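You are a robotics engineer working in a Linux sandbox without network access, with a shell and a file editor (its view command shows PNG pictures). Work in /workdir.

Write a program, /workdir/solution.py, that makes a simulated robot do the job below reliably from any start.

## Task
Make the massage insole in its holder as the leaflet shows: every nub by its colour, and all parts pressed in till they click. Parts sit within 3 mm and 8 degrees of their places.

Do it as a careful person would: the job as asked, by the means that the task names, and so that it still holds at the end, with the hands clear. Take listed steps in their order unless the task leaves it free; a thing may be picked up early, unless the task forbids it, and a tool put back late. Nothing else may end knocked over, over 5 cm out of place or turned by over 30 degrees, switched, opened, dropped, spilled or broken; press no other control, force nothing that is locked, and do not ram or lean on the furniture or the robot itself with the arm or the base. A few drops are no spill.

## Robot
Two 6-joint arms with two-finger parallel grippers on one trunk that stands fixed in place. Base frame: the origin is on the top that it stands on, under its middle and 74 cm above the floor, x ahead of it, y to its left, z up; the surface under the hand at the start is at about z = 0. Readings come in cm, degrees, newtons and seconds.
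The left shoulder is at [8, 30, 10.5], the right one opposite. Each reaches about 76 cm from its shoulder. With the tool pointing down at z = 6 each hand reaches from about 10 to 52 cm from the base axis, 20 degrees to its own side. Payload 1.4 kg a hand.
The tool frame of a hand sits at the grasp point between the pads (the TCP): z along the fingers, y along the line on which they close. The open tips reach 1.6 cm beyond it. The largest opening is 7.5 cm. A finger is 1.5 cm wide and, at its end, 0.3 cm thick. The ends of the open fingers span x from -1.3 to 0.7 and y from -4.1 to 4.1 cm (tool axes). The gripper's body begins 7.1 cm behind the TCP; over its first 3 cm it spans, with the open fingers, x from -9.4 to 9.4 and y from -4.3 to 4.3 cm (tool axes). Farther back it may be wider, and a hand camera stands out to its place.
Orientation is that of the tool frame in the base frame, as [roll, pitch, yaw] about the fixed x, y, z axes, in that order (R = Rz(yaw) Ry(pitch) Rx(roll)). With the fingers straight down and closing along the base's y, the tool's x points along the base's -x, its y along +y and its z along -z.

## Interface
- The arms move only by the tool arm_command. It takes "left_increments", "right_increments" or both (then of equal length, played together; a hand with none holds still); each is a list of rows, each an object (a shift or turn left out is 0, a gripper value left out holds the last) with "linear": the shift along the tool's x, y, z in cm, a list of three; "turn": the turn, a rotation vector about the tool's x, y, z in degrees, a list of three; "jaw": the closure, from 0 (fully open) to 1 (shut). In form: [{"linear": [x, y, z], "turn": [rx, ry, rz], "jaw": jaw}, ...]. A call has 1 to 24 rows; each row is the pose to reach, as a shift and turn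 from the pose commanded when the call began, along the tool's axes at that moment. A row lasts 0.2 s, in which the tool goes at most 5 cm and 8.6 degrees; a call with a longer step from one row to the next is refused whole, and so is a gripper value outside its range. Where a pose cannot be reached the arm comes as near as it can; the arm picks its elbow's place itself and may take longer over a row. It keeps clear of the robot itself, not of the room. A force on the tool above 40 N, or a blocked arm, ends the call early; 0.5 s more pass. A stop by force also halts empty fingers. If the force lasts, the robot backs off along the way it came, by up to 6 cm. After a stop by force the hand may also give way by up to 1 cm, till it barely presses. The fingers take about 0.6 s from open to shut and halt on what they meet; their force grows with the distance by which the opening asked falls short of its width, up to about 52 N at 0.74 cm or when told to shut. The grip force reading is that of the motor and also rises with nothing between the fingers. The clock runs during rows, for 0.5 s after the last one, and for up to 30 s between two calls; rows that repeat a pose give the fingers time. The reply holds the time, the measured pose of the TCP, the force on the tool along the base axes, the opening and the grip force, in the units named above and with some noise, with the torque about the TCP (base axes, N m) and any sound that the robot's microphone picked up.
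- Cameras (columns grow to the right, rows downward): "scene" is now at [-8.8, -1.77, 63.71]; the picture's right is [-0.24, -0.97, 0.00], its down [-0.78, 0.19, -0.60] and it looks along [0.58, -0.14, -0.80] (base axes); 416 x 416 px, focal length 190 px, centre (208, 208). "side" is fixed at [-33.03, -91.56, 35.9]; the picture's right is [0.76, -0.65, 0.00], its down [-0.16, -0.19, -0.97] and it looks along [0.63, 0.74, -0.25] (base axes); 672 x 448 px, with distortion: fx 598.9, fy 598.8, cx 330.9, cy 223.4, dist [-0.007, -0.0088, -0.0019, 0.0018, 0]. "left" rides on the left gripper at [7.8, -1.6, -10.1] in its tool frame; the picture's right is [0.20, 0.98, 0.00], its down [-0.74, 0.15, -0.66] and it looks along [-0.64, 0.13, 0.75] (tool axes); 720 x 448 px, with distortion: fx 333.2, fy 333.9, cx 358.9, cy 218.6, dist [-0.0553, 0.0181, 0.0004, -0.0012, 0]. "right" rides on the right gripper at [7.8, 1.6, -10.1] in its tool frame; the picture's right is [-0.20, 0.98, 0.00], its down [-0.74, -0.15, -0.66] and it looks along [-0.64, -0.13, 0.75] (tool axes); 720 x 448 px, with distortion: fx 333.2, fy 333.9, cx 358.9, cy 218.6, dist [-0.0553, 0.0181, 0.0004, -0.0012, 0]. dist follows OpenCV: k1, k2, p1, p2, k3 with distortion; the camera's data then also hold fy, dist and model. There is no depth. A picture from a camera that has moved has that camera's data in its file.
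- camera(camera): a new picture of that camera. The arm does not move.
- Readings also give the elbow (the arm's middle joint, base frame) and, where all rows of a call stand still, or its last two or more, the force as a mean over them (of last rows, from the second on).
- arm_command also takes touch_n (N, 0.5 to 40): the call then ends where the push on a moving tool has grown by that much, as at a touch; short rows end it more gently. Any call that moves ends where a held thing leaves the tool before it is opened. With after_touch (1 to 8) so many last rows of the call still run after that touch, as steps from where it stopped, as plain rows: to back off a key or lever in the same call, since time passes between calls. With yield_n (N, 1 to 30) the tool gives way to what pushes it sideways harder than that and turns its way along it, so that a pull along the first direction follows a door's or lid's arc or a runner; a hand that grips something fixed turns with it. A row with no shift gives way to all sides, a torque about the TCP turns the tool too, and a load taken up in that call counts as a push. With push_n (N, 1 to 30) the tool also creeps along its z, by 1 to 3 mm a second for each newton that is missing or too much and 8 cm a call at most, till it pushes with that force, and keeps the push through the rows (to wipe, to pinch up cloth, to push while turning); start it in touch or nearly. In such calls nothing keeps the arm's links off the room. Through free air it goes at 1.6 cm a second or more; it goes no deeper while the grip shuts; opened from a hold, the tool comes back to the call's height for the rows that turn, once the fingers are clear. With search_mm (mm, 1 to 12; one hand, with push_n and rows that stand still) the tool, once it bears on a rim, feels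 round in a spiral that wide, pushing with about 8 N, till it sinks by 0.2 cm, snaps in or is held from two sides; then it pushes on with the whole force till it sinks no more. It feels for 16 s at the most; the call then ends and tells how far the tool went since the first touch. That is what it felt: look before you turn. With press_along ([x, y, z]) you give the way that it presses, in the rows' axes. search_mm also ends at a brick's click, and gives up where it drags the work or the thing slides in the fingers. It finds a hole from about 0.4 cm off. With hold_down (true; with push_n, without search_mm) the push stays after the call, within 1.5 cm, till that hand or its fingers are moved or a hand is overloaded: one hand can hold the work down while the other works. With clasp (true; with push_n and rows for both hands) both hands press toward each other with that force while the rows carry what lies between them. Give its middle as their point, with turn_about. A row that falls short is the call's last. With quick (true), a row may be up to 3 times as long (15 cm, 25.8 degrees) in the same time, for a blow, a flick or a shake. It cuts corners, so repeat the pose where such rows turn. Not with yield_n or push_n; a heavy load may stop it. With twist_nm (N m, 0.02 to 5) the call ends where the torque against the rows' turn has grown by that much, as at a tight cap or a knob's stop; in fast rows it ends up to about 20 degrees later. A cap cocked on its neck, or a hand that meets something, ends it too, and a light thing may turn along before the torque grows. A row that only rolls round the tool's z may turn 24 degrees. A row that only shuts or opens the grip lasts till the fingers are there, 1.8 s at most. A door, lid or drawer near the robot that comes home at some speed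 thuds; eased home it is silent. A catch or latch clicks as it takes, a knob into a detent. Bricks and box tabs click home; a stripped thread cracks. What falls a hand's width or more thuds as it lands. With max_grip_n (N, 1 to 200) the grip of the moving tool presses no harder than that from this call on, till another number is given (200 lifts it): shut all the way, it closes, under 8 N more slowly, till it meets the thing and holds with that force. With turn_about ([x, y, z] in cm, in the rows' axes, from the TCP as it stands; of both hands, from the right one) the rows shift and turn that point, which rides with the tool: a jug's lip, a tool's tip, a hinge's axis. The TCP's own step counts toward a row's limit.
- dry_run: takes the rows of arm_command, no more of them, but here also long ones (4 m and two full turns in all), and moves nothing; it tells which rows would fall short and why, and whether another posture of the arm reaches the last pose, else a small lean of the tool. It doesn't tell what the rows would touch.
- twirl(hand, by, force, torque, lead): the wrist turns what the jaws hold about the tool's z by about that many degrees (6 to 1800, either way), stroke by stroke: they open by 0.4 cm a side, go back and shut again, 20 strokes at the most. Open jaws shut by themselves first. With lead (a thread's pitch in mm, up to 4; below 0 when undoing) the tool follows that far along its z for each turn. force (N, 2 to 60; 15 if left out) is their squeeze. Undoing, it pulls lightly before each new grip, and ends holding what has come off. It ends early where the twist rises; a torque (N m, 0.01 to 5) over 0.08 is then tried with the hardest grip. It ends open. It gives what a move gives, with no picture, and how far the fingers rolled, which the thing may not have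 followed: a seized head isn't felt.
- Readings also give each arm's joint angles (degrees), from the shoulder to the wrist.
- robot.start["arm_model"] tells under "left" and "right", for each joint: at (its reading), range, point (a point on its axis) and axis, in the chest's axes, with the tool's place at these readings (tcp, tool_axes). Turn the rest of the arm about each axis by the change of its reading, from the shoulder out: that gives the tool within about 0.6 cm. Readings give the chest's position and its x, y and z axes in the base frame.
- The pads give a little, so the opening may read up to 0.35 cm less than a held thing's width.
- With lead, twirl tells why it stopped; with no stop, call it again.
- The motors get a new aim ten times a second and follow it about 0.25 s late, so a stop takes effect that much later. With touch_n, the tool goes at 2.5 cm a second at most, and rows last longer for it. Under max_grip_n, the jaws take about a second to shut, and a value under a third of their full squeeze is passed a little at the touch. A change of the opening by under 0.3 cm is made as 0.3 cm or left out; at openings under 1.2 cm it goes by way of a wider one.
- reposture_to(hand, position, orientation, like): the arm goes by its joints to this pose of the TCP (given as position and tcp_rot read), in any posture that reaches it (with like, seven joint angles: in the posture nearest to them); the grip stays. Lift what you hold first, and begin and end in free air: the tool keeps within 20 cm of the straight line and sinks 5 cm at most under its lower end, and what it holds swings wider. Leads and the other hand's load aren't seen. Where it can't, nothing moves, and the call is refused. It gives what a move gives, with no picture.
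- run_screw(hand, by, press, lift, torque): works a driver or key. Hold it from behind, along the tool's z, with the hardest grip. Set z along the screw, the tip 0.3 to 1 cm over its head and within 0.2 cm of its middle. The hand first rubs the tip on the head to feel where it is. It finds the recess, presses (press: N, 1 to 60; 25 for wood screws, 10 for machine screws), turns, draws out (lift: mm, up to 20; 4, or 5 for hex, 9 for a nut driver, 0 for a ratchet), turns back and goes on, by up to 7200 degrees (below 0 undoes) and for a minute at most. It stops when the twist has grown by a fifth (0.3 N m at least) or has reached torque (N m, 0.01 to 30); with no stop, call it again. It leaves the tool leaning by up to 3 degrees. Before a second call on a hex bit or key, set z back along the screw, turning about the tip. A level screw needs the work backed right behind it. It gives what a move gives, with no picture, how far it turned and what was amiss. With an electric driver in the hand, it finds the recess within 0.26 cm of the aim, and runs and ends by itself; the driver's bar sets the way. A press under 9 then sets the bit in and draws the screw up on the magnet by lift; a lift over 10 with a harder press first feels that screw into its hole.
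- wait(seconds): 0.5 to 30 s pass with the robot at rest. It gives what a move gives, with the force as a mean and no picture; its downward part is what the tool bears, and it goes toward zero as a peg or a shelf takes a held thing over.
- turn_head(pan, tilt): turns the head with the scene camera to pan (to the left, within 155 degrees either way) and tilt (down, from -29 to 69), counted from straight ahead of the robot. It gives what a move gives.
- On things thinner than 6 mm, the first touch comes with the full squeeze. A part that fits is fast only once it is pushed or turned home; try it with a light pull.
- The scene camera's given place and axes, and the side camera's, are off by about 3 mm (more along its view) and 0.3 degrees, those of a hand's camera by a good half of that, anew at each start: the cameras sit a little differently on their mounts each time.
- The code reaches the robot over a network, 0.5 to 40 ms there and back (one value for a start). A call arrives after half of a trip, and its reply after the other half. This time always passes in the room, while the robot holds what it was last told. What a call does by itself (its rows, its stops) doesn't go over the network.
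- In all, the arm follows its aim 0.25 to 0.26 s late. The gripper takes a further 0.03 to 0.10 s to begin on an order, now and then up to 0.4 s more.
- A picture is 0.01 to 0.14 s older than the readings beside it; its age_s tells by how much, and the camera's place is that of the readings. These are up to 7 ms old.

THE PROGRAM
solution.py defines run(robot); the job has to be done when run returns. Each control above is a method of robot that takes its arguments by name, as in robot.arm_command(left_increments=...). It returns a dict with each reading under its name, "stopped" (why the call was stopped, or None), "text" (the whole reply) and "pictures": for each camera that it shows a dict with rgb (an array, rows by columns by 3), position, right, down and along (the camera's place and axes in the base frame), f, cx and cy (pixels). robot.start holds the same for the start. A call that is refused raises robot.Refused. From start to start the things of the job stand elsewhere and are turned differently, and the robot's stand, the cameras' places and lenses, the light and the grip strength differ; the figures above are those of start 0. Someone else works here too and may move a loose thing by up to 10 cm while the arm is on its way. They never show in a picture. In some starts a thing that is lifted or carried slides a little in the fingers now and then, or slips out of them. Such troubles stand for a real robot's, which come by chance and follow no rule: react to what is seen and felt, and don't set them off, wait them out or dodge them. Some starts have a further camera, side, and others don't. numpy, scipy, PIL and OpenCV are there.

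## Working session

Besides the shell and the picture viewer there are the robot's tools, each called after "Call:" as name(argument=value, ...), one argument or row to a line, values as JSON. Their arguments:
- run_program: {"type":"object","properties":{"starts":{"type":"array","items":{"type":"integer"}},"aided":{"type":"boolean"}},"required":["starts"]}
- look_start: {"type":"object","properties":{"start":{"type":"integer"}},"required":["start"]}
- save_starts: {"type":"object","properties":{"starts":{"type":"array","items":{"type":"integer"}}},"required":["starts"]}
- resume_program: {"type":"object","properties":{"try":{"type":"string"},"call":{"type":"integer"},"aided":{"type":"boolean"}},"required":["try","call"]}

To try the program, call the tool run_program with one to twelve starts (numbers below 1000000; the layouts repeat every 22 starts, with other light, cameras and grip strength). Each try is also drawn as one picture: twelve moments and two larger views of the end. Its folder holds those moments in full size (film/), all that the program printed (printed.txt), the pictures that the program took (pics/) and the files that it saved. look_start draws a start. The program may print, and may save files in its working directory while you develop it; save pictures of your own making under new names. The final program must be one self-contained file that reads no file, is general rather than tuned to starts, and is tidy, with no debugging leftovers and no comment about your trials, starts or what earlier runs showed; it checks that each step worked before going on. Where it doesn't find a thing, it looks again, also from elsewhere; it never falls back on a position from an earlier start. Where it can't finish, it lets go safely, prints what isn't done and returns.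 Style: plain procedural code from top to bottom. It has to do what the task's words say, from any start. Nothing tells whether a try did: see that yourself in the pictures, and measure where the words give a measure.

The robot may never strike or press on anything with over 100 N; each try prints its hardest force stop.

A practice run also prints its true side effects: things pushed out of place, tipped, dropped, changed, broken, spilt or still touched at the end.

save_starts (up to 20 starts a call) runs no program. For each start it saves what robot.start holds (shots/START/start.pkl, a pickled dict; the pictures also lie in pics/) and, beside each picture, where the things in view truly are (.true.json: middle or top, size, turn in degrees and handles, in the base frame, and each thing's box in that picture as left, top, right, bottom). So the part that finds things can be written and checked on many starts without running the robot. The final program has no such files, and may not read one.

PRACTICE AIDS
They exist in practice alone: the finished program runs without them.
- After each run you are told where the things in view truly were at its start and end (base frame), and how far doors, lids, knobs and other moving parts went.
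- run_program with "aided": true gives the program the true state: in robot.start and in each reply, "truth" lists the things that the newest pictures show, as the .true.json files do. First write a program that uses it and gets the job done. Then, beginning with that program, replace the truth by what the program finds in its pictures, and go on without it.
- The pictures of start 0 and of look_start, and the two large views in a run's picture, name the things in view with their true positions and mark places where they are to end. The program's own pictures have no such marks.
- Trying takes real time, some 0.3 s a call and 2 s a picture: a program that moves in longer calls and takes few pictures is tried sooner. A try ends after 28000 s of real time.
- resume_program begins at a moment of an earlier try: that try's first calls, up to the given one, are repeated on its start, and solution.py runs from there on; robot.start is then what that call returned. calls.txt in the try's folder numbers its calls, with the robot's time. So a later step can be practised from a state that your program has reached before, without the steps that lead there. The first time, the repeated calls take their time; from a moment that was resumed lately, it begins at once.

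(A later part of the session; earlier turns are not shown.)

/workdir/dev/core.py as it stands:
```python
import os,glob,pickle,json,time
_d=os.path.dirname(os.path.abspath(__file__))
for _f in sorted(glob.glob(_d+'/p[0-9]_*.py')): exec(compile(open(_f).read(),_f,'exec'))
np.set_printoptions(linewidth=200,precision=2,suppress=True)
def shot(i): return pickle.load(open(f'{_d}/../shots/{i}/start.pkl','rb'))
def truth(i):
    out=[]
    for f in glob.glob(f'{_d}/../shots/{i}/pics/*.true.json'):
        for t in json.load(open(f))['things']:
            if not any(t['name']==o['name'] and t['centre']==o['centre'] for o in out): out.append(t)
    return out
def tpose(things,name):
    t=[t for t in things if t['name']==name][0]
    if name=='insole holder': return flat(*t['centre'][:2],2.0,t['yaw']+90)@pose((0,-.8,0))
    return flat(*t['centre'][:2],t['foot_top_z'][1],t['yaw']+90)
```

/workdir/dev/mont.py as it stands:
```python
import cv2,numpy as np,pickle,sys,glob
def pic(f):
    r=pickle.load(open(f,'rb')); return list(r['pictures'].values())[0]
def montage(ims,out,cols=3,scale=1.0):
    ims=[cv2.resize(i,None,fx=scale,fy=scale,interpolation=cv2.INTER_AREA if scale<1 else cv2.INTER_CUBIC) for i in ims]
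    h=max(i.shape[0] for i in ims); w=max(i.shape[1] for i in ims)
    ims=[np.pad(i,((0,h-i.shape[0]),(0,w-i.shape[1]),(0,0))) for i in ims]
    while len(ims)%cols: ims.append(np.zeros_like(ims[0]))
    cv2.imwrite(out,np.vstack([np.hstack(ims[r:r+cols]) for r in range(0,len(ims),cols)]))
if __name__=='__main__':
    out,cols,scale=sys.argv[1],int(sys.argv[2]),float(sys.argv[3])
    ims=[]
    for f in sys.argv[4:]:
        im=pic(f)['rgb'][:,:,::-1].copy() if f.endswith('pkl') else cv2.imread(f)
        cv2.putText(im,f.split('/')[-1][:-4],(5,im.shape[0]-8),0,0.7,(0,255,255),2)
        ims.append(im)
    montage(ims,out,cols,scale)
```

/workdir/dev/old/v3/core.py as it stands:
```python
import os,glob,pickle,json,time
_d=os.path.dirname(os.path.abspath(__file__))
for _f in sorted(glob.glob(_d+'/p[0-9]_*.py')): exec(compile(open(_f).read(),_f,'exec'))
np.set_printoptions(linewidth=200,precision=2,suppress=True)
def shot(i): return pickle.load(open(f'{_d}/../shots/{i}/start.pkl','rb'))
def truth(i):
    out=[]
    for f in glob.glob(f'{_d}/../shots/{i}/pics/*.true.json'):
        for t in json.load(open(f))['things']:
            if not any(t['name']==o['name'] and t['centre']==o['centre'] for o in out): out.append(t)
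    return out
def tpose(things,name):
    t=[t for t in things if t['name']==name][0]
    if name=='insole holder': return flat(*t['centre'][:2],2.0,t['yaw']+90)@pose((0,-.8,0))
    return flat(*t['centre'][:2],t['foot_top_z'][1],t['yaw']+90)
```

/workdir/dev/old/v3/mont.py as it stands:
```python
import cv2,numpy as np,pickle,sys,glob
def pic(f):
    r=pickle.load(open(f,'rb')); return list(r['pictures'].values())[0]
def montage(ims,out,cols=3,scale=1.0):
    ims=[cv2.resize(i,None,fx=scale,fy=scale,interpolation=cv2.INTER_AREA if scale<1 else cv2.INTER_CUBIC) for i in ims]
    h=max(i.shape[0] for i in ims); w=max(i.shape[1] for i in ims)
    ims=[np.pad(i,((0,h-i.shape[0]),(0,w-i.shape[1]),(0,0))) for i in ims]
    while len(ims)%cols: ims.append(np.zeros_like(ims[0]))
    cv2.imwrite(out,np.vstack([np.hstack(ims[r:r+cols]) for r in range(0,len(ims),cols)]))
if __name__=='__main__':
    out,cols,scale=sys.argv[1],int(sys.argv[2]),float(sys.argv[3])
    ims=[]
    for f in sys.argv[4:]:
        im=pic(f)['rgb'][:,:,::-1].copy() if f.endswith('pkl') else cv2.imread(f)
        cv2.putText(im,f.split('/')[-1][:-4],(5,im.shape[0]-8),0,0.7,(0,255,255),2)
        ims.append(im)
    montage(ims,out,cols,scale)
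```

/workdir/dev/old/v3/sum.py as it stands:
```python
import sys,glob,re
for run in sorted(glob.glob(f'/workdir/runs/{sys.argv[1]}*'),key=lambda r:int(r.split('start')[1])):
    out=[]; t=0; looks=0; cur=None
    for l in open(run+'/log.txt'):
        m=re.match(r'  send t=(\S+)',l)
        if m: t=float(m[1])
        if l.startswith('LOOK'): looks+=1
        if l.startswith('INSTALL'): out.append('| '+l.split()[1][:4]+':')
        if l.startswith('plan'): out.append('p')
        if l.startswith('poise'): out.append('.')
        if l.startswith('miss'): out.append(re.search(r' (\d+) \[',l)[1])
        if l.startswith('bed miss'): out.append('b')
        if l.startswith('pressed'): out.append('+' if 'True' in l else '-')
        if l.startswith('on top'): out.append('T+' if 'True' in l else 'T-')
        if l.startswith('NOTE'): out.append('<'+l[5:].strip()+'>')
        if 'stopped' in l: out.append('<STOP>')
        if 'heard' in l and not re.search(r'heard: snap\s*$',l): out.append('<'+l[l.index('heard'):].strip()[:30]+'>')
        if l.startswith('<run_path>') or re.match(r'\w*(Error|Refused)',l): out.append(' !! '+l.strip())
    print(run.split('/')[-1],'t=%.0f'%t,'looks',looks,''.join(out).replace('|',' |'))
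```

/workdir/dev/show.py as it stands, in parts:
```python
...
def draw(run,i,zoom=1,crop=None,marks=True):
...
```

Call:
run_program(
  starts=[3,6,9,10,11,14,16,17],
)

```text
start 3: the program ran to its end; ended at 253 s after 180 calls; force stops 0; side effects: none; picture: runs/027_start3/film.png
truly, at the start (base frame, cm): insole holder middle [30.6, 5.7, 1.5], turned -91.0 degrees; moulded footbed middle [31.9, 25.9, 2.1], turned -92.0 degrees; heel cushion middle [25.3, 38.9, 1.9], turned -92.0 degrees; arch support middle [37.3, 38.5, 2.1], turned -92.0 degrees; black massage nub middle [27.7, -13.5, 2.1], turned -91.0 degrees; yellow massage nub middle [39.7, -13.7, 2.1], turned -91.0 degrees; blue massage nub middle [21.7, -13.4, 2.1], turned -91.0 degrees; black massage nub middle [33.5, -19.6, 2.1], turned -91.0 degrees; yellow massage nub middle [27.5, -19.5, 2.1], turned -91.0 degrees; yellow massage nub middle [21.5, -19.4, 2.1], turned -91.0 degrees; blue massage nub middle [33.4, -25.6, 2.1], turned -91.0 degrees; blue massage nub middle [27.4, -25.5, 2.1], turned -91.0 degrees; black massage nub middle [21.4, -25.4, 2.1], turned -91.0 degrees; black massage nub middle [33.7, -13.6, 2.1], turned -91.0 degrees; footbed board middle [32.1, 31.7, 0.9], turned -92.0 degrees; nub board middle [30.5, -21.1, 0.9], turned -91.0 degrees
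truly, at the end (base frame, cm): insole holder middle [30.6, 5.7, 1.5], turned -91.0 degrees; moulded footbed middle [30.5, 4.9, 2.4], turned -91.0 degrees; heel cushion middle [20.7, 6.0, 2.9], turned -96.0 degrees; arch support middle [37.5, 21.5, 2.2], turned 123.0 degrees; black massage nub middle [27.7, -13.5, 2.1], turned -91.0 degrees; yellow massage nub middle [39.7, -13.8, 2.1], turned -91.0 degrees; blue massage nub middle [21.7, -13.4, 2.1], turned -91.0 degrees; black massage nub middle [33.5, -19.6, 2.1], turned -91.0 degrees; yellow massage nub middle [27.5, -19.5, 2.1], turned -91.0 degrees; yellow massage nub middle [21.5, -19.4, 2.1], turned -91.0 degrees; blue massage nub middle [33.4, -25.6, 2.1], turned -91.0 degrees; blue massage nub middle [27.4, -25.5, 2.1], turned -91.0 degrees; black massage nub middle [24.2, 5.7, 3.1], turned -16.0 degrees; black massage nub middle [33.7, -13.6, 2.1], turned -91.0 degrees; work t-shirt middle [30.2, 68.2, 4.8], its own corners (two of the hem, then the upper outer ends) [[31.1, 58.8, 0.8], [28.3, 69.2, 0.6], [43.1, 60.1, 1.6], [24.3, 61.3, 0.5]], the middle of its top edge [33.5, 79.2, 0.8], 12% lying open; laundry tub middle [32.5, 69.0, 4.3], turned 0.0 degrees
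Stopped: the arch support is lost. Not done: arch support, black nub, black nub, black nub, blue nub, blue nub, blue nub, yellow nub, yellow nub, yellow nub

start 6: the program ran to its end; ended at 869 s after 593 calls; force stops 0; side effects: none; picture: runs/027_start6/film.png
truly, at the start (base frame, cm): insole holder middle [32.3, -18.7, 1.5], turned -90.0 degrees; moulded footbed middle [32.8, 6.1, 2.1], turned -89.0 degrees; heel cushion middle [25.5, 18.8, 1.9], turned -89.0 degrees; arch support middle [37.5, 19.0, 2.1], turned -89.0 degrees; black massage nub middle [27.1, -33.4, 2.1], turned -93.0 degrees; yellow massage nub middle [39.1, -33.9, 2.1], turned -93.0 degrees; blue massage nub middle [21.1, -33.1, 2.1], turned -93.0 degrees; black massage nub middle [32.8, -39.6, 2.1], turned -93.0 degrees; yellow massage nub middle [26.8, -39.4, 2.1], turned -93.0 degrees; yellow massage nub middle [20.8, -39.1, 2.1], turned -93.0 degrees; blue massage nub middle [32.6, -45.6, 2.1], turned -93.0 degrees; blue massage nub middle [26.6, -45.4, 2.1], turned -93.0 degrees; black massage nub middle [20.6, -45.1, 2.1], turned -93.0 degrees; black massage nub middle [33.1, -33.6, 2.1], turned -93.0 degrees; footbed board middle [32.7, 11.9, 0.9], turned -89.0 degrees; work t-shirt middle [30.2, 48.2, 4.8], its own corners (two of the hem, then the upper outer ends) [[31.1, 38.8, 0.8], [28.3, 49.2, 0.6], [43.1, 40.1, 1.6], [24.3, 41.3, 0.5]], the middle of its top edge [33.5, 59.2, 0.8], 12% lying open
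truly, at the end (base frame, cm): insole holder middle [32.3, -18.7, 1.5], turned -90.0 degrees; moulded footbed middle [32.4, -19.5, 2.4], turned -89.0 degrees; heel cushion middle [22.5, -18.6, 2.9], turned -82.0 degrees; arch support middle [29.9, -19.4, 3.1], turned -89.0 degrees; black massage nub middle [40.2, -19.2, 3.1], turned -74.0 degrees; yellow massage nub middle [42.8, -20.6, 3.1], turned 162.0 degrees; blue massage nub middle [36.5, -22.5, 3.1], turned -28.0 degrees; black massage nub middle [34.2, -19.6, 3.1], turned -60.0 degrees; yellow massage nub middle [39.7, -22.3, 3.1], turned -60.0 degrees; yellow massage nub middle [36.7, -16.6, 3.1], turned 1.0 degrees; blue massage nub middle [39.9, -16.2, 3.1], turned -30.0 degrees; blue massage nub middle [37.2, -19.6, 3.1], turned -45.0 degrees; black massage nub middle [26.0, -18.8, 3.1], turned -13.0 degrees; black massage nub middle [43.0, -17.5, 3.1], turned -74.0 degrees; work t-shirt middle [30.2, 48.2, 4.8], its own corners (two of the hem, then the upper outer ends) [[31.1, 38.8, 0.8], [28.3, 49.2, 0.6], [43.1, 40.1, 1.6], [24.3, 41.3, 0.5]], the middle of its top edge [33.5, 59.2, 0.8], 12% lying open; laundry tub middle [32.5, 49.0, 4.3], turned 0.0 degrees

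start 9: the program ran to its end; ended at 1638 s after 1053 calls; force stops 0; side effects: none; picture: runs/027_start9/film.png
truly, at the start (base frame, cm): insole holder middle [31.8, 7.9, 1.5], turned -89.0 degrees; moulded footbed middle [30.8, 24.1, 2.1], turned -94.0 degrees; heel cushion middle [24.6, 37.3, 1.9], turned -94.0 degrees; arch support middle [36.6, 36.5, 2.1], turned -94.0 degrees; black massage nub middle [27.4, -13.2, 2.1], turned -88.0 degrees; yellow massage nub middle [39.4, -12.8, 2.1], turned -88.0 degrees; blue massage nub middle [21.4, -13.4, 2.1], turned -88.0 degrees; black massage nub middle [33.6, -19.0, 2.1], turned -88.0 degrees; yellow massage nub middle [27.6, -19.2, 2.1], turned -88.0 degrees; yellow massage nub middle [21.6, -19.4, 2.1], turned -88.0 degrees; blue massage nub middle [33.8, -25.0, 2.1], turned -88.0 degrees; blue massage nub middle [27.8, -25.2, 2.1], turned -88.0 degrees; black massage nub middle [21.8, -25.4, 2.1], turned -88.0 degrees; black massage nub middle [33.4, -13.0, 2.1], turned -88.0 degrees; footbed board middle [31.1, 29.9, 0.9], turned -94.0 degrees; nub board middle [30.7, -20.6, 0.9], turned -88.0 degrees
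truly, at the end (base frame, cm): insole holder middle [31.8, 7.9, 1.5], turned -89.0 degrees; moulded footbed middle [31.5, 4.5, 2.9], turned -76.0 degrees; heel cushion middle [21.7, 3.1, 3.3], turned -82.0 degrees; arch support middle [29.1, 4.0, 3.5], turned -76.0 degrees; black massage nub middle [33.3, 4.8, 3.6], turned -171.0 degrees; yellow massage nub middle [41.2, 7.4, 3.9], turned 121.0 degrees; blue massage nub middle [36.3, 2.6, 3.9], turned -122.0 degrees; black massage nub middle [25.1, 3.7, 3.5], turned -26.0 degrees; yellow massage nub middle [39.3, 3.6, 3.9], turned -76.0 degrees; yellow massage nub middle [35.0, 8.3, 3.3], turned -45.0 degrees; blue massage nub middle [38.0, 9.4, 3.2], turned -45.0 degrees; blue massage nub middle [36.2, 5.6, 3.6], turned 86.0 degrees; black massage nub middle [41.4, 8.9, 3.4], turned 0.0 degrees; black massage nub middle [39.0, 6.6, 3.6], turned -60.0 degrees; work t-shirt middle [30.2, 68.2, 4.8], its own corners (two of the hem, then the upper outer ends) [[31.1, 58.8, 0.8], [28.3, 69.2, 0.6], [43.1, 60.1, 1.6], [24.3, 61.3, 0.5]], the middle of its top edge [33.5, 79.2, 0.8], 12% lying open; laundry tub middle [32.5, 69.0, 4.3], turned 0.0 degrees
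Stopped: no arm reaches both the yellow nub and its place. Not done: yellow nub

start 10: the program ran to its end; ended at 148 s after 101 calls; force stops 0; side effects: none; picture: runs/027_start10/film.png
truly, at the start (base frame, cm): insole holder middle [30.9, -19.0, 1.5], turned -92.0 degrees; moulded footbed middle [31.3, 7.2, 2.1], turned -89.0 degrees; heel cushion middle [23.9, 19.8, 1.9], turned -89.0 degrees; arch support middle [35.9, 20.1, 2.1], turned -89.0 degrees; black massage nub middle [28.0, -34.0, 2.1], turned -90.0 degrees; yellow massage nub middle [40.0, -34.0, 2.1], turned -90.0 degrees; blue massage nub middle [22.0, -34.0, 2.1], turned -90.0 degrees; black massage nub middle [34.0, -40.0, 2.1], turned -90.0 degrees; yellow massage nub middle [28.0, -40.0, 2.1], turned -90.0 degrees; yellow massage nub middle [22.0, -40.0, 2.1], turned -90.0 degrees; blue massage nub middle [34.0, -46.0, 2.1], turned -90.0 degrees; blue massage nub middle [28.0, -46.0, 2.1], turned -90.0 degrees; black massage nub middle [22.0, -46.0, 2.1], turned -90.0 degrees; black massage nub middle [34.0, -34.0, 2.1], turned -90.0 degrees; footbed board middle [31.1, 13.0, 0.9], turned -89.0 degrees; work t-shirt middle [30.2, 48.2, 4.8], its own corners (two of the hem, then the upper outer ends) [[31.1, 38.8, 0.8], [28.3, 49.2, 0.6], [43.1, 40.1, 1.6], [24.3, 41.3, 0.5]], the middle of its top edge [33.5, 59.2, 0.8], 12% lying open
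truly, at the end (base frame, cm): insole holder middle [30.9, -19.0, 1.5], turned -92.0 degrees; moulded footbed middle [30.9, -19.8, 2.4], turned -91.0 degrees; heel cushion middle [23.4, -14.9, 3.3], turned -87.0 degrees; arch support middle [35.9, 20.1, 2.1], turned -88.0 degrees; black massage nub middle [28.0, -34.0, 2.1], turned -90.0 degrees; yellow massage nub middle [40.0, -34.0, 2.1], turned -90.0 degrees; blue massage nub middle [22.0, -34.0, 2.1], turned -90.0 degrees; black massage nub middle [34.0, -40.0, 2.1], turned -90.0 degrees; yellow massage nub middle [28.0, -40.0, 2.1], turned -90.0 degrees; yellow massage nub middle [22.0, -40.0, 2.1], turned -90.0 degrees; blue massage nub middle [34.0, -46.0, 2.1], turned -90.0 degrees; blue massage nub middle [28.0, -46.0, 2.1], turned -90.0 degrees; black massage nub middle [24.6, -19.0, 3.1], turned -16.0 degrees; black massage nub middle [34.0, -34.0, 2.1], turned -90.0 degrees; work t-shirt middle [30.2, 48.2, 4.8], its own corners (two of the hem, then the upper outer ends) [[31.1, 38.8, 0.8], [28.3, 49.2, 0.6], [43.1, 40.1, 1.6], [24.3, 41.3, 0.5]], the middle of its top edge [33.5, 59.2, 0.8], 12% lying open; laundry tub middle [32.5, 49.0, 4.3], turned 0.0 degrees
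Stopped: the heel cushion has turned over. Not done: heel cushion, arch support, black nub, black nub, black nub, blue nub, blue nub, blue nub, yellow nub, yellow nub, yellow nub

start 11: the program ran to its end; ended at 830 s after 537 calls; force stops 0; side effects: none; picture: runs/027_start11/film.png
truly, at the start (base frame, cm): insole holder middle [31.6, 8.7, 1.5], turned -92.0 degrees; moulded footbed middle [31.8, 26.5, 2.1], turned -91.0 degrees; heel cushion middle [25.0, 39.4, 1.9], turned -91.0 degrees; arch support middle [37.0, 39.2, 2.1], turned -91.0 degrees; black massage nub middle [24.9, -15.2, 2.1], turned -77.0 degrees; yellow massage nub middle [36.6, -12.6, 2.1], turned -77.0 degrees; blue massage nub middle [19.0, -16.5, 2.1], turned -77.0 degrees; black massage nub middle [32.0, -19.8, 2.1], turned -77.0 degrees; yellow massage nub middle [26.2, -21.1, 2.1], turned -77.0 degrees; yellow massage nub middle [20.3, -22.4, 2.1], turned -77.0 degrees; blue massage nub middle [33.3, -25.6, 2.1], turned -77.0 degrees; blue massage nub middle [27.5, -26.9, 2.1], turned -77.0 degrees; black massage nub middle [21.6, -28.2, 2.1], turned -77.0 degrees; black massage nub middle [30.7, -13.9, 2.1], turned -77.0 degrees; footbed board middle [31.9, 32.3, 0.9], turned -91.0 degrees; nub board middle [29.4, -21.9, 0.9], turned -77.0 degrees
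truly, at the end (base frame, cm): insole holder middle [31.6, 8.7, 1.5], turned -92.0 degrees; moulded footbed middle [31.5, 7.9, 2.4], turned -92.0 degrees; heel cushion middle [21.7, 9.2, 2.9], turned -96.0 degrees; arch support middle [29.1, 8.1, 3.1], turned -92.0 degrees; black massage nub middle [39.4, 7.7, 3.1], turned -152.0 degrees; yellow massage nub middle [36.5, -12.5, 2.1], turned -77.0 degrees; blue massage nub middle [19.0, -16.4, 2.1], turned -77.0 degrees; black massage nub middle [33.4, 7.6, 3.1], turned -137.0 degrees; yellow massage nub middle [26.1, -21.0, 2.1], turned -78.0 degrees; yellow massage nub middle [20.3, -22.3, 2.1], turned -77.0 degrees; blue massage nub middle [33.3, -25.5, 2.1], turned -77.0 degrees; blue massage nub middle [29.1, 13.1, 2.6], turned 87.0 degrees; black massage nub middle [25.2, 8.9, 3.1], turned -2.0 degrees; black massage nub middle [42.2, 9.3, 3.1], turned -48.0 degrees; work t-shirt middle [30.2, 68.2, 4.8], its own corners (two of the hem, then the upper outer ends) [[31.1, 58.8, 0.8], [28.3, 69.2, 0.6], [43.1, 60.1, 1.6], [24.3, 61.3, 0.5]], the middle of its top edge [33.5, 79.2, 0.8], 12% lying open; laundry tub middle [32.5, 69.0, 4.3], turned 0.0 degrees
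Stopped: the blue nub does not click in. Not done: blue nub, blue nub, blue nub, yellow nub, yellow nub, yellow nub

start 14: the program ran to its end; ended at 337 s after 214 calls; force stops 0; side effects: none; picture: runs/027_start14/film.png
truly, at the start (base frame, cm): insole holder middle [32.4, -18.4, 1.5], turned -86.0 degrees; moulded footbed middle [31.9, 6.0, 2.1], turned -91.0 degrees; heel cushion middle [25.1, 18.9, 1.9], turned -91.0 degrees; arch support middle [37.1, 18.7, 2.1], turned -91.0 degrees; black massage nub middle [27.4, -34.9, 2.1], turned -92.0 degrees; yellow massage nub middle [39.4, -35.2, 2.1], turned -92.0 degrees; blue massage nub middle [21.4, -34.7, 2.1], turned -92.0 degrees; black massage nub middle [33.2, -41.0, 2.1], turned -92.0 degrees; yellow massage nub middle [27.2, -40.9, 2.1], turned -92.0 degrees; yellow massage nub middle [21.2, -40.7, 2.1], turned -92.0 degrees; blue massage nub middle [33.0, -47.0, 2.1], turned -92.0 degrees; blue massage nub middle [27.0, -46.9, 2.1], turned -92.0 degrees; black massage nub middle [21.0, -46.7, 2.1], turned -92.0 degrees; black massage nub middle [33.4, -35.0, 2.1], turned -92.0 degrees; work t-shirt middle [30.2, 48.2, 4.8], its own corners (two of the hem, then the upper outer ends) [[31.1, 38.8, 0.8], [28.3, 49.2, 0.6], [43.1, 40.1, 1.6], [24.3, 41.3, 0.5]], the middle of its top edge [33.5, 59.2, 0.8], 12% lying open; footbed board middle [32.0, 11.8, 0.9], turned -91.0 degrees
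truly, at the end (base frame, cm): insole holder middle [32.4, -18.4, 1.5], turned -86.0 degrees; moulded footbed middle [32.6, -19.3, 2.4], turned -85.0 degrees; heel cushion middle [24.7, -15.4, 3.5], turned -93.0 degrees; arch support middle [37.1, 18.7, 2.1], turned -91.0 degrees; black massage nub middle [27.4, -34.9, 2.1], turned -92.0 degrees; yellow massage nub middle [39.4, -35.2, 2.1], turned -92.0 degrees; blue massage nub middle [21.4, -34.7, 2.1], turned -92.0 degrees; black massage nub middle [33.2, -41.0, 2.1], turned -92.0 degrees; yellow massage nub middle [27.2, -40.9, 2.1], turned -92.0 degrees; yellow massage nub middle [21.2, -40.7, 2.1], turned -92.0 degrees; blue massage nub middle [33.0, -47.0, 2.1], turned -92.0 degrees; blue massage nub middle [27.0, -46.9, 2.1], turned -92.0 degrees; black massage nub middle [26.2, -19.1, 3.1], turned 78.0 degrees; black massage nub middle [33.4, -35.0, 2.1], turned -92.0 degrees; work t-shirt middle [30.2, 48.2, 4.8], its own corners (two of the hem, then the upper outer ends) [[31.1, 38.8, 0.8], [28.3, 49.2, 0.6], [43.1, 40.1, 1.6], [24.3, 41.3, 0.5]], the middle of its top edge [33.5, 59.2, 0.8], 12% lying open; laundry tub middle [32.5, 49.0, 4.3], turned 0.0 degrees
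Stopped: the heel cushion has turned over. Not done: heel cushion, arch support, black nub, black nub, black nub, blue nub, blue nub, blue nub, yellow nub, yellow nub, yellow nub

start 16: the program ran to its end; ended at 474 s after 300 calls; force stops 0; side effects: none; picture: runs/027_start16/film.png
truly, at the start (base frame, cm): insole holder middle [36.2, 6.3, 1.5], turned -101.0 degrees; moulded footbed middle [36.1, 27.7, 2.1], turned -90.0 degrees; heel cushion middle [29.0, 40.5, 1.9], turned -90.0 degrees; arch support middle [41.0, 40.5, 2.1], turned -90.0 degrees; black massage nub middle [31.1, -15.9, 2.1], turned -89.0 degrees; yellow massage nub middle [43.1, -15.6, 2.1], turned -89.0 degrees; blue massage nub middle [25.1, -16.0, 2.1], turned -89.0 degrees; black massage nub middle [37.3, -21.7, 2.1], turned -89.0 degrees; yellow massage nub middle [31.3, -21.9, 2.1], turned -89.0 degrees; yellow massage nub middle [25.3, -22.0, 2.1], turned -89.0 degrees; blue massage nub middle [37.4, -27.7, 2.1], turned -89.0 degrees; blue massage nub middle [31.4, -27.9, 2.1], turned -89.0 degrees; black massage nub middle [25.4, -28.0, 2.1], turned -89.0 degrees; black massage nub middle [37.1, -15.7, 2.1], turned -89.0 degrees; footbed board middle [36.0, 33.5, 0.9], turned -90.0 degrees; nub board middle [34.3, -23.3, 0.9], turned -89.0 degrees
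truly, at the end (base frame, cm): insole holder middle [36.2, 6.3, 1.5], turned -101.0 degrees; moulded footbed middle [36.1, 5.6, 2.4], turned -101.0 degrees; heel cushion middle [29.0, 40.5, 1.9], turned -90.0 degrees; arch support middle [41.0, 40.5, 2.1], turned -90.0 degrees; black massage nub middle [31.1, -15.9, 2.1], turned -89.0 degrees; yellow massage nub middle [43.1, -15.6, 2.1], turned -89.0 degrees; blue massage nub middle [25.1, -16.0, 2.1], turned -89.0 degrees; black massage nub middle [37.3, -21.7, 2.1], turned -89.0 degrees; yellow massage nub middle [31.3, -21.9, 2.1], turned -89.0 degrees; yellow massage nub middle [25.3, -22.0, 2.1], turned -89.0 degrees; blue massage nub middle [37.4, -27.7, 2.1], turned -89.0 degrees; blue massage nub middle [31.4, -27.9, 2.1], turned -89.0 degrees; black massage nub middle [34.4, 11.0, 2.6], turned 35.0 degrees; black massage nub middle [37.1, -15.7, 2.1], turned -89.0 degrees; work t-shirt middle [35.2, 68.2, 4.8], its own corners (two of the hem, then the upper outer ends) [[36.1, 58.8, 0.8], [33.3, 69.2, 0.6], [48.1, 60.1, 1.6], [29.3, 61.3, 0.5]], the middle of its top edge [38.5, 79.2, 0.8], 12% lying open; laundry tub middle [37.5, 69.0, 4.3], turned 0.0 degrees
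Stopped: the black nub does not click in. Not done: black nub, heel cushion, arch support, black nub, black nub, black nub, blue nub, blue nub, blue nub, yellow nub, yellow nub, yellow nub

start 17: the program ran to its end; ended at 494 s after 317 calls; force stops 0; side effects: none; picture: runs/027_start17/film.png
truly, at the start (base frame, cm): insole holder middle [31.8, -19.9, 1.5], turned -93.0 degrees; moulded footbed middle [31.6, 6.5, 2.1], turned -89.0 degrees; heel cushion middle [24.5, 19.2, 1.9], turned -89.0 degrees; arch support middle [36.5, 19.3, 2.1], turned -89.0 degrees; black massage nub middle [26.0, -35.5, 2.1], turned -87.0 degrees; yellow massage nub middle [38.0, -35.0, 2.1], turned -87.0 degrees; blue massage nub middle [20.0, -35.8, 2.1], turned -87.0 degrees; black massage nub middle [32.3, -41.3, 2.1], turned -87.0 degrees; yellow massage nub middle [26.3, -41.5, 2.1], turned -87.0 degrees; yellow massage nub middle [20.3, -41.8, 2.1], turned -87.0 degrees; blue massage nub middle [32.6, -47.3, 2.1], turned -87.0 degrees; blue massage nub middle [26.6, -47.5, 2.1], turned -87.0 degrees; black massage nub middle [20.6, -47.8, 2.1], turned -87.0 degrees; black massage nub middle [32.0, -35.3, 2.1], turned -87.0 degrees; footbed board middle [31.5, 12.3, 0.9], turned -89.0 degrees; work t-shirt middle [30.2, 48.2, 4.8], its own corners (two of the hem, then the upper outer ends) [[31.1, 38.8, 0.8], [28.3, 49.2, 0.6], [43.1, 40.1, 1.6], [24.3, 41.3, 0.5]], the middle of its top edge [33.5, 59.2, 0.8], 12% lying open
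truly, at the end (base frame, cm): insole holder middle [31.8, -19.9, 1.5], turned -93.0 degrees; moulded footbed middle [31.7, -20.7, 2.4], turned -93.0 degrees; heel cushion middle [22.0, -19.1, 2.9], turned -100.0 degrees; arch support middle [37.3, 15.7, 1.9], turned -89.0 degrees; black massage nub middle [26.0, -35.5, 2.1], turned -87.0 degrees; yellow massage nub middle [38.0, -35.0, 2.1], turned -87.0 degrees; blue massage nub middle [20.0, -35.8, 2.1], turned -87.0 degrees; black massage nub middle [32.3, -41.3, 2.1], turned -87.0 degrees; yellow massage nub middle [26.3, -41.5, 2.1], turned -87.0 degrees; yellow massage nub middle [20.3, -41.8, 2.1], turned -87.0 degrees; blue massage nub middle [32.6, -47.2, 2.1], turned -87.0 degrees; blue massage nub middle [26.6, -47.5, 2.1], turned -87.0 degrees; black massage nub middle [25.4, -19.5, 3.1], turned -3.0 degrees; black massage nub middle [32.0, -35.3, 2.1], turned -87.0 degrees; work t-shirt middle [30.2, 48.2, 4.8], its own corners (two of the hem, then the upper outer ends) [[31.1, 38.8, 0.8], [28.3, 49.2, 0.6], [43.1, 40.1, 1.6], [24.3, 41.3, 0.5]], the middle of its top edge [33.5, 59.2, 0.8], 12% lying open; laundry tub middle [32.5, 49.0, 4.3], turned 0.0 degrees
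Stopped: the arch support does not click in. Not done: arch support, black nub, black nub, black nub, blue nub, blue nub, blue nub, yellow nub, yellow nub, yellow nub
```

```bash
cd /workdir/dev; python3 sum.py 027 | sed 's/<lost in hand>/h/g; s/<slid[^>]*>/~/g; s/<moved[^>]*>/M/g; s/<lost at[^>]*>/L/g; s/\.//g; s/staged //g'
```

```text
027_start3 t=253 looks 47 ppp<bed 4 10>LM[ 295 12    2  ]pb[005 023 022] | blac:ppp01+ | heel:pp<transit>LSSp01+ | arch:pp<transit>LSSpLSSS<stopped the arch support is lost><STOP>
027_start6 t=869 looks 137 ppp<bed 4 11>LM[ 261 1476  208]pbbb[02  012 038] | blac:pMp<transit>LSSp01-T+ | heel:ppMpMp<transit>LSSp0123+ | arch:pp<transit>LSSp~012-T+ | blac:pp01+ | blac:p01+ | blac:p01+ | blue:p01+ | blue:p01+ | blue:p01+ | yell:p0~1+ | yell:p01+ | yell:p<transit>LSSssssSSu012345601234560123456SST+
027_start9 t=1638 looks 262 ppp<bed 4 8>LM[111 969 109]pbbbbbb[013 023 025] | blac:ppp<hover>LSST+ | heel:pp<hover>LSSp01+ | arch:pp<transit>LSSp01+ | blac:p<hover>LSSsSSu01-T+ | blac:p012+ | blac:p01+ | blue:p<low>LSSsSSssSSu012345601234560123456SSsSSs<heard: pop>sssSSu012345601234560123456SSp001-T+ | blue:p012h3+ | blue:ppp012+ | yell:p0h1+ | yell:p0h0h0hSST+ | yell:p00h~0~SSph0hh0h0hSSssss<stopped no arm reaches both the yellow nub and its place><STOP>
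027_start10 t=148 looks 25 ppp<bed 9 12>LM[134 395 162]pb[003 027 019] | blac:pp01+ | heel:ppp<transit>LSS<stopped the heel cushion has turned over><STOP>
027_start11 t=830 looks 133 ppp<bed 6 8>LM[114 406 144]pb[014 014 02 ] | blac:ppp01+ | heel:pp<transit>LSSph0h1-T+ | arch:pp<hover>LSSp01+ | blac:p0123+ | blac:pp<bad grip 129>pp01+ | blac:p012+ | blue:p<hover>LSSsSSsSSsSSsSSsSSsSSsSSssSS<stopped the blue nub does not click in><STOP>
027_start14 t=337 looks 57 ppp<bed 4 11>LM[ 17  1473  185]p~bbbbbb[025 028 019] | blac:pp<transit>LSSsSSSu01-T+ | heel:ppp<transit>LSSp<bad grip 088>pLSS<stopped the heel cushion has turned over><STOP>
027_start16 t=474 looks 86 ppp<bed 4 10>LM[ 233 1205  196]pbbb[009 012 015] | blac:ppp<hover>LSSsSSsSSsSSsSSsSSsSSsSSssLSS<stopped the black nub does not click in><STOP>
027_start17 t=494 looks 97 ppp<bed 4 12>LM[ 267 1678  191]pbbb[011 025 028] | blac:pp01+ | heel:pppp<hover>LSSpp01+ | arch:pp<transit>LSSpLSSpLSSpLSSpLSSpLSSpLSSpLSSpLSS<stopped the arch support does not click in><STOP>
```

```bash
cd /workdir/runs; awk '/INSTALL blue/{f=1} f' 027_start11/log.txt | grep "^plan\|^scan\|^held\|NOTE\|LOOK" | grep -v LOOK | cut -c1-200 | head -40; echo; awk '/INSTALL/{f=1} f' 027_start16/log.txt | grep "^plan\|^scan\|^held\|NOTE" | cut -c1-200 | head -24
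```

```text
plan blue nub upright right score 12.7 tilt 15 joints [  9.77 -10.54 133.79  42.01  92.85  10.71] [51.01 49.82 50.54 64.75 91.79  6.69]
held [0.12 0.07 1.73] wanted [0.32 0.   1.91]
NOTE staged hover
NOTE lost at [36.26  7.76  6.83]
scan blue nub [ 0.45  0.62  0.43  0.5  -0.06 -0.04 -0.04 -0.01 -0.03 -0.01 -0.07 -0.06] [37.46  9.67  3.2 ] slant 91 heading -115
scan blue nub [ 0.3   0.64  0.29  0.64  0.32  0.4   0.32  0.63  0.28  0.62 -1.02 -1.04] [37.3   9.43  3.27] slant 89 heading -114
plan blue nub shifting right score -0.0 tilt 20 joints [ 51.01  45.73  59.09  55.84  84.79 -14.52] [ 60.45  48.91  54.35  65.82  73.14 -56.37]
held [ 0.59 -0.15  0.95] wanted [ 0.62 -0.    0.97]
scan blue nub [ 0.33  0.58  0.29  0.58  0.16  0.6   0.33  0.54 -0.04 -0.   -0.02 -0.07] [29.69 14.44  2.03] slant 90 heading -62
scan blue nub [ 0.27  0.6   0.22  0.6   0.31  0.25 -0.02  0.6   0.32  0.57  0.01  0.14] [29.39 14.21  2.4 ] slant 90 heading -63
plan blue nub shifting right score -0.0 tilt 20 joints [ 60.4   50.27  52.4   65.94  73.45 -54.72] [ 60.36  49.12  53.97  66.03  73.11 -56.51]
held [ 0.66 -0.02  0.95] wanted [0.62 0.   0.96]
scan blue nub [ 0.32  0.59  0.27  0.57  0.32  0.59  0.34  0.37  0.36  0.38 -0.03 -0.  ] [29.33 14.14  2.19] slant 92 heading -63
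scan blue nub [0.27 0.6  0.12 0.6  0.3  0.26 0.26 0.61 0.02 0.62 0.11 0.11] [29.26 13.91  2.31] slant 91 heading -62
plan blue nub shifting right score -0.0 tilt 20 joints [ 60.33  49.46  54.05  65.53  73.17 -56.2 ] [ 60.29  48.87  54.43  65.85  73.1  -56.59]
held [0.59 0.07 0.94] wanted [0.61 0.   0.96]
scan blue nub [ 0.3   0.58  0.3   0.57  0.21  0.6   0.37  0.38  0.16  0.47 -0.04 -0.02] [29.86 14.11  1.83] slant 90 heading -61
scan blue nub [0.27 0.6  0.3  0.58 0.19 0.23 0.04 0.6  0.08 0.6  0.01 0.61] [29.47 13.9   2.35] slant 91 heading -61
plan blue nub shifting right score -0.0 tilt 20 joints [ 60.1   49.9   53.15  66.16  73.06 -56.83] [ 60.01  52.6   47.46  74.    70.87 -72.37]
held [0.65 0.03 0.84] wanted [ 0.61 -0.    0.96]
scan blue nub [ 0.26  0.61  0.26  0.61  0.27  0.61  0.13  0.33 -0.01 -0.    0.26  0.56] [29.28 14.15  2.25] slant 90 heading -46
scan blue nub [0.26 0.62 0.26 0.62 0.25 0.28 0.26 0.62 0.13 0.62 0.22 0.61] [29.18 14.03  2.35] slant 89 heading -45
plan blue nub shifting right score 0.5 tilt 0 joints [ 57.17  54.25  45.96  79.78  90.   102.39] [ 56.92  52.89  47.91  79.2   90.   103.44]
held [-0.66 -0.1   1.23] wanted [-0.45 -0.    1.15]
scan blue nub [0.26 0.61 0.28 0.6  0.15 0.61 0.18 0.34 0.06 0.19 0.19 0.27] [29.1  14.1   2.37] slant 89 heading -45
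scan blue nub [0.25 0.62 0.25 0.62 0.23 0.62 0.23 0.19 0.02 0.62 0.27 0.56] [29.06 14.01  2.34] slant 88 heading -45
plan blue nub shifting right score 0.5 tilt 0 joints [ 57.26  54.09  46.3   79.61  90.   101.9 ] [ 56.97  52.83  48.02  79.15  90.   103.52]
held [-0.59 -0.11  1.19] wanted [-0.45 -0.    1.17]
scan blue nub [0.29 0.61 0.29 0.61 0.13 0.6  0.32 0.6  0.24 0.31 0.07 0.27] [29.17 14.12  2.25] slant 90 heading -47
scan blue nub [ 0.25  0.62  0.26  0.62  0.26  0.62  0.18  0.13  0.18  0.27 -0.    0.59] [29.01 13.96  2.34] slant 89 heading -46
plan blue nub shifting right score 0.7 tilt 0 joints [ 57.3   53.54  47.3   79.16  90.   102.96] [ 56.92  52.7   48.26  79.04  90.   103.37]
held [-0.51 -0.26  1.18] wanted [-0.45 -0.    1.16]
scan blue nub [ 0.29  0.62  0.29  0.62  0.19  0.55  0.14  0.6  -0.04 -0.    0.23  0.28] [29.33 13.96  2.28] slant 91 heading -46
scan blue nub [0.26 0.61 0.18 0.61 0.25 0.61 0.03 0.54 0.04 0.61 0.1  0.61] [29.3  13.8   2.28] slant 89 heading -45
plan blue nub shifting right score 0.7 tilt 0 joints [ 56.9   53.75  47.05  79.2   90.   102.08] [ 56.93  52.85  47.99  79.16  90.   103.37]
plan blue nub shifting right score -0.9 tilt 20 joints [62.41 42.35 66.74 51.77 95.91 16.53] [ 61.04  44.14  63.26  54.71  80.91 -26.09]
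held [ 0.22 -0.2   1.23] wanted [ 0.1  -0.25  1.15]
scan blue nub [ 0.35  0.57  0.35  0.36  0.34  0.58 -0.03 -0.01  0.35  0.57 -0.02 -0.07] [29.43 13.56  2.34] slant 88 heading -0
scan blue nub [ 0.31  0.61  0.32  0.61  0.27  0.61  0.31  0.59  0.04  0.27 -0.    0.59] [29.49 13.44  2.37] slant 90 heading -1
NOTE stopped the blue nub does not click in

plan black nub upright right score 13.9 tilt 0 joints [  4.24  -3.64 128.91  54.73  90.    16.24] [59.08 50.18 50.87 78.95 90.   -5.97]
plan black nub upright right score 13.5 tilt 0 joints [  4.24  -3.64 128.91  54.73  90.    16.24] [51.42 49.83 51.49 78.68 90.   49.86]
plan black nub upright right score 13.5 tilt 3 joints [  1.38  -5.04 129.64  52.5   90.76  14.69] [ 58.36  49.35  51.83  76.31  88.36 -33.17]
held [0.03 0.02 1.81] wanted [0.14 0.   1.85]
NOTE staged hover
NOTE lost at [30.35  7.39  7.14]
scan black nub [0.49 0.63 0.16 0.25 0.11 0.24 0.46 0.45 0.05 0.1  0.01 0.03] [32.    8.05  3.47] slant 90 heading -165
scan black nub [ 0.44  0.63  0.03  0.09  0.38  0.63  0.16  0.18 -0.05 -0.03 -0.03 -0.02] [32.07  7.75  3.41] slant 89 heading -165
plan black nub shifting right score -0.5 tilt 20 joints [ 56.86  35.97  74.88  53.88 103.08  39.67] [ 53.64  52.63  47.58  69.67  72.66 -59.07]
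held [0.55 0.01 1.07] wanted [ 0.62 -0.    0.97]
scan black nub [0.11 0.24 0.1  0.2  0.28 0.46 0.33 0.3  0.03 0.02 0.26 0.25] [34.65 11.31  2.52] slant 88 heading -69
scan black nub [ 0.23  0.45 -0.03  0.22  0.1   0.09 -0.03  0.06  0.11  0.08  0.18  0.3 ] [34.59 11.21  2.63] slant 90 heading -69
plan black nub shifting right score -0.1 tilt 20 joints [ 53.51  51.05  50.45  67.46  73.22 -55.96] [ 53.11  51.43  49.82  67.72  73.21 -55.98]
held [0.85 0.06 1.05] wanted [ 0.62 -0.    0.97]
scan black nub [0.11 0.23 0.12 0.17 0.3  0.3  0.3  0.46 0.03 0.07 0.33 0.38] [35.02 11.02  2.4 ] slant 87 heading -71
scan black nub [ 0.24  0.44  0.03  0.15  0.14  0.14  0.09  0.09 -0.03  0.13 -0.04  0.  ] [35.   10.89  2.55] slant 91 heading -74
plan black nub shifting right score -0.0 tilt 20 joints [ 53.    50.02  52.55  65.18  74.06 -51.67] [ 53.07  51.19  50.25  67.42  73.28 -55.63]
held [0.67 0.02 1.13] wanted [ 0.61 -0.    0.95]
scan black nub [0.12 0.18 0.1  0.18 0.32 0.48 0.22 0.26 0.2  0.21 0.05 0.02] [35.06 11.09  2.4 ] slant 89 heading -71
scan black nub [ 0.24  0.46  0.1   0.1   0.03  0.1   0.07  0.04 -0.03  0.06  0.04  0.06] [34.99 11.08  2.6 ] slant 91 heading -72
plan black nub shifting right score -0.0 tilt 20 joints [ 53.1   50.92  50.79  66.51  73.72 -53.36] [ 53.09  51.19  50.26  67.34  73.33 -55.36]
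held [0.99 0.09 1.36] wanted [ 0.61 -0.    0.95]
scan black nub [0.11 0.25 0.13 0.17 0.32 0.5  0.3  0.5  0.05 0.06 0.19 0.25] [34.76 11.31  2.52] slant 89 heading -70
scan black nub [ 0.19  0.46  0.1   0.1   0.18  0.46  0.08  0.09 -0.04  0.16  0.19  0.18] [34.75 11.37  2.64] slant 89 heading -70
```

```bash
cd /workdir/runs; for r in 3 10 14 17; do echo == $r; grep "^plan\|^scan\|^held\|NOTE\|LOOK\|^INST\|fit .* \(orange\|green\)" 027_start$r/log.txt | awk '/staged (transit|hover|low)/{n=NR} {a[NR]=$0} END{for(i=n;i<=NR && i<n+34;i++) print a[i]}' | cut -c1-150 | awk '/^LOOK/{printf "%s ",$2; next} {print}'; done
```

```text
== 3
NOTE staged transit
NOTE lost at [35.43 15.4   7.99]
32 33 34 scan arch support [0.27 0.27 0.27 0.   0.24 0.  ] [37.95 21.97  1.76] slant 30 heading -86
35 36 37 scan arch support [0.2  0.19 0.2  0.   0.   0.  ] [37.42 22.16  2.39] slant 4 heading 157
plan arch support upright left score 13.6 tilt 0 joints [12.58 23.55 96.47 59.98 90.   10.24] [42.7  20.72 98.19 61.09 90.   42.13]
38   fit 38 orange n 42 share 0.70 at [37.53 22.16  1.49] yaw -3.7 slant 0.3 moved [ 0.15 -0.02 -0.35  0.23  0.11 -1.32] sd [0.03 0.01 0.05 0.48 0.48 0.3
held [ 0.04 -0.07  2.25] wanted [0.1  0.   1.82]
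NOTE lost at [37.56 22.4   5.86]
39 40 41 scan arch support [0.07 0.   0.08 0.   0.   0.  ] [38.16 22.4   1.16] slant 28 heading -92
42 43 44 scan arch support [0.18 0.19 0.12 0.   0.   0.  ] [38.   22.02  1.75] slant 14 heading 53
45 46 47 scan arch support [0.   0.02 0.   0.   0.   0.  ] [38.03 22.27 -0.22] slant 6 heading 74
NOTE stopped the arch support is lost
== 10
NOTE staged transit
NOTE lost at [ 22.1  -17.31   8.29]
20 21 22 scan heel cushion [0.44 0.12 0.   0.   0.   0.  ] [ 24.54 -13.53   3.65] slant 38 heading -89
23 24 25 scan heel cushion [0.43 0.11 0.   0.03 0.01 0.01] [ 24.29 -13.73   3.67] slant 37 heading -91
NOTE stopped the heel cushion has turned over
== 14
NOTE staged transit
NOTE lost at [ 21.79 -18.3    8.33]
44 45 46 scan heel cushion [0.46 0.46 0.   0.   0.   0.  ] [ 23.24 -16.21   4.19] slant 25 heading 18
47 48 49 scan heel cushion [0.44 0.43 0.   0.06 0.06 0.06] [ 23.21 -16.17   4.16] slant 25 heading 19
plan heel cushion upright left score 11.3 tilt 40 joints [ 80.03  45.59  61.42  57.36 127.24  30.83] [ 73.66  49.11  52.26  60.58 100.92  30.18]
50   fit 50 green n 59 share 0.98 at [ 23.25 -16.12   3.89] yaw 3.8 slant 25.4 moved [-0.18 -0.03  0.22  0.16 -0.3   0.04] sd [0.03 0.02 0.02 0.39 0.35 0
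NOTE bad grip 0.88
plan heel cushion upright left score 11.3 tilt 40 joints [ 80.35  45.78  60.69  58.22 127.65  31.17] [ 73.66  49.11  52.26  60.58 100.92  30.18]
51   fit 51 green n 10 share 0.17 at [ 23.04 -15.87   4.05] yaw 3.7 slant 25.5 moved [-0.21  0.25  0.16 -0.06 -0.12 -0.12] sd [0.24 0.07 0.1  0.5  0.49 0
NOTE lost at [ 23.25 -16.12   3.89]
52 53 54 scan heel cushion [0.47 0.   0.36 0.   0.09 0.  ] [ 24.   -15.1    3.75] slant 44 heading -88
55 56 57 scan heel cushion [0.45 0.   0.   0.   0.   0.  ] [ 23.97 -15.02   3.82] slant 40 heading -87
NOTE stopped the heel cushion has turned over
== 17
NOTE staged transit
NOTE lost at [37.8  12.29  8.07]
36 37 38 scan arch support [0.25 0.23 0.26 0.   0.   0.  ] [36.89 16.66  1.84] slant 32 heading -88
39 40 41 scan arch support [0.24 0.25 0.24 0.11 0.   0.  ] [36.67 16.63  2.22] slant 3 heading -170
plan arch support upright left score 10.8 tilt 30 joints [ 15.48  10.79 113.82  46.14  61.34 -71.24] [ 62.46  50.52  51.84  51.09  75.49 -26.63]
42   fit 42 orange n 27 share 0.46 at [36.79 17.17  1.89] yaw 1.2 slant 0.3 moved [ 0.15  0.55  0.23 -0.25  0.18  0.26] sd [0.01 0.07 0.05 0.44 0.41 0.7 
NOTE lost at [36.64 16.62  1.67]
43 44 45 scan arch support [0.24 0.24 0.25 0.24 0.   0.  ] [36.64 16.74  2.41] slant 9 heading 135
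46 47 48 scan arch support [0.25 0.24 0.24 0.   0.24 0.  ] [36.67 16.62  2.09] slant 2 heading 96
plan arch support upright left score 10.8 tilt 30 joints [ 15.43  10.88 114.03  45.75  61.36 -71.05] [ 62.46  50.52  51.84  51.09  75.49 -26.63]
49   fit 49 orange n 27 share 0.46 at [36.87 16.67  1.46] yaw 1.2 slant 0.3 moved [ 0.2   0.03 -0.08 -0.22  0.16  0.08] sd [0.01 0.04 0.03 0.45 0.42 0.72
NOTE lost at [36.67 16.65  1.54]
50 51 52 scan arch support [0.23 0.24 0.24 0.24 0.   0.  ] [36.81 16.63  1.95] slant 2 heading 171
53 54 55 scan arch support [0.24 0.24 0.24 0.23 0.   0.  ] [36.67 16.54  2.02] slant 7 heading 60
```

```bash
cd /workdir/dev; python3 - <<'E'
from show import *
ims=[]
for r,idx in (('3',(35,37,38,45,47)),('10',(23,25)),('14',(49,50,57)),('17',(39,41,42))):
    for i in idx: ims.append(draw(f'/workdir/runs/027_start{r}',i,1.6,(220,10,500,210),True))
montage(ims[:12],'/workdir/tmp/a.png',3)
E
```

```text
(no output)
```

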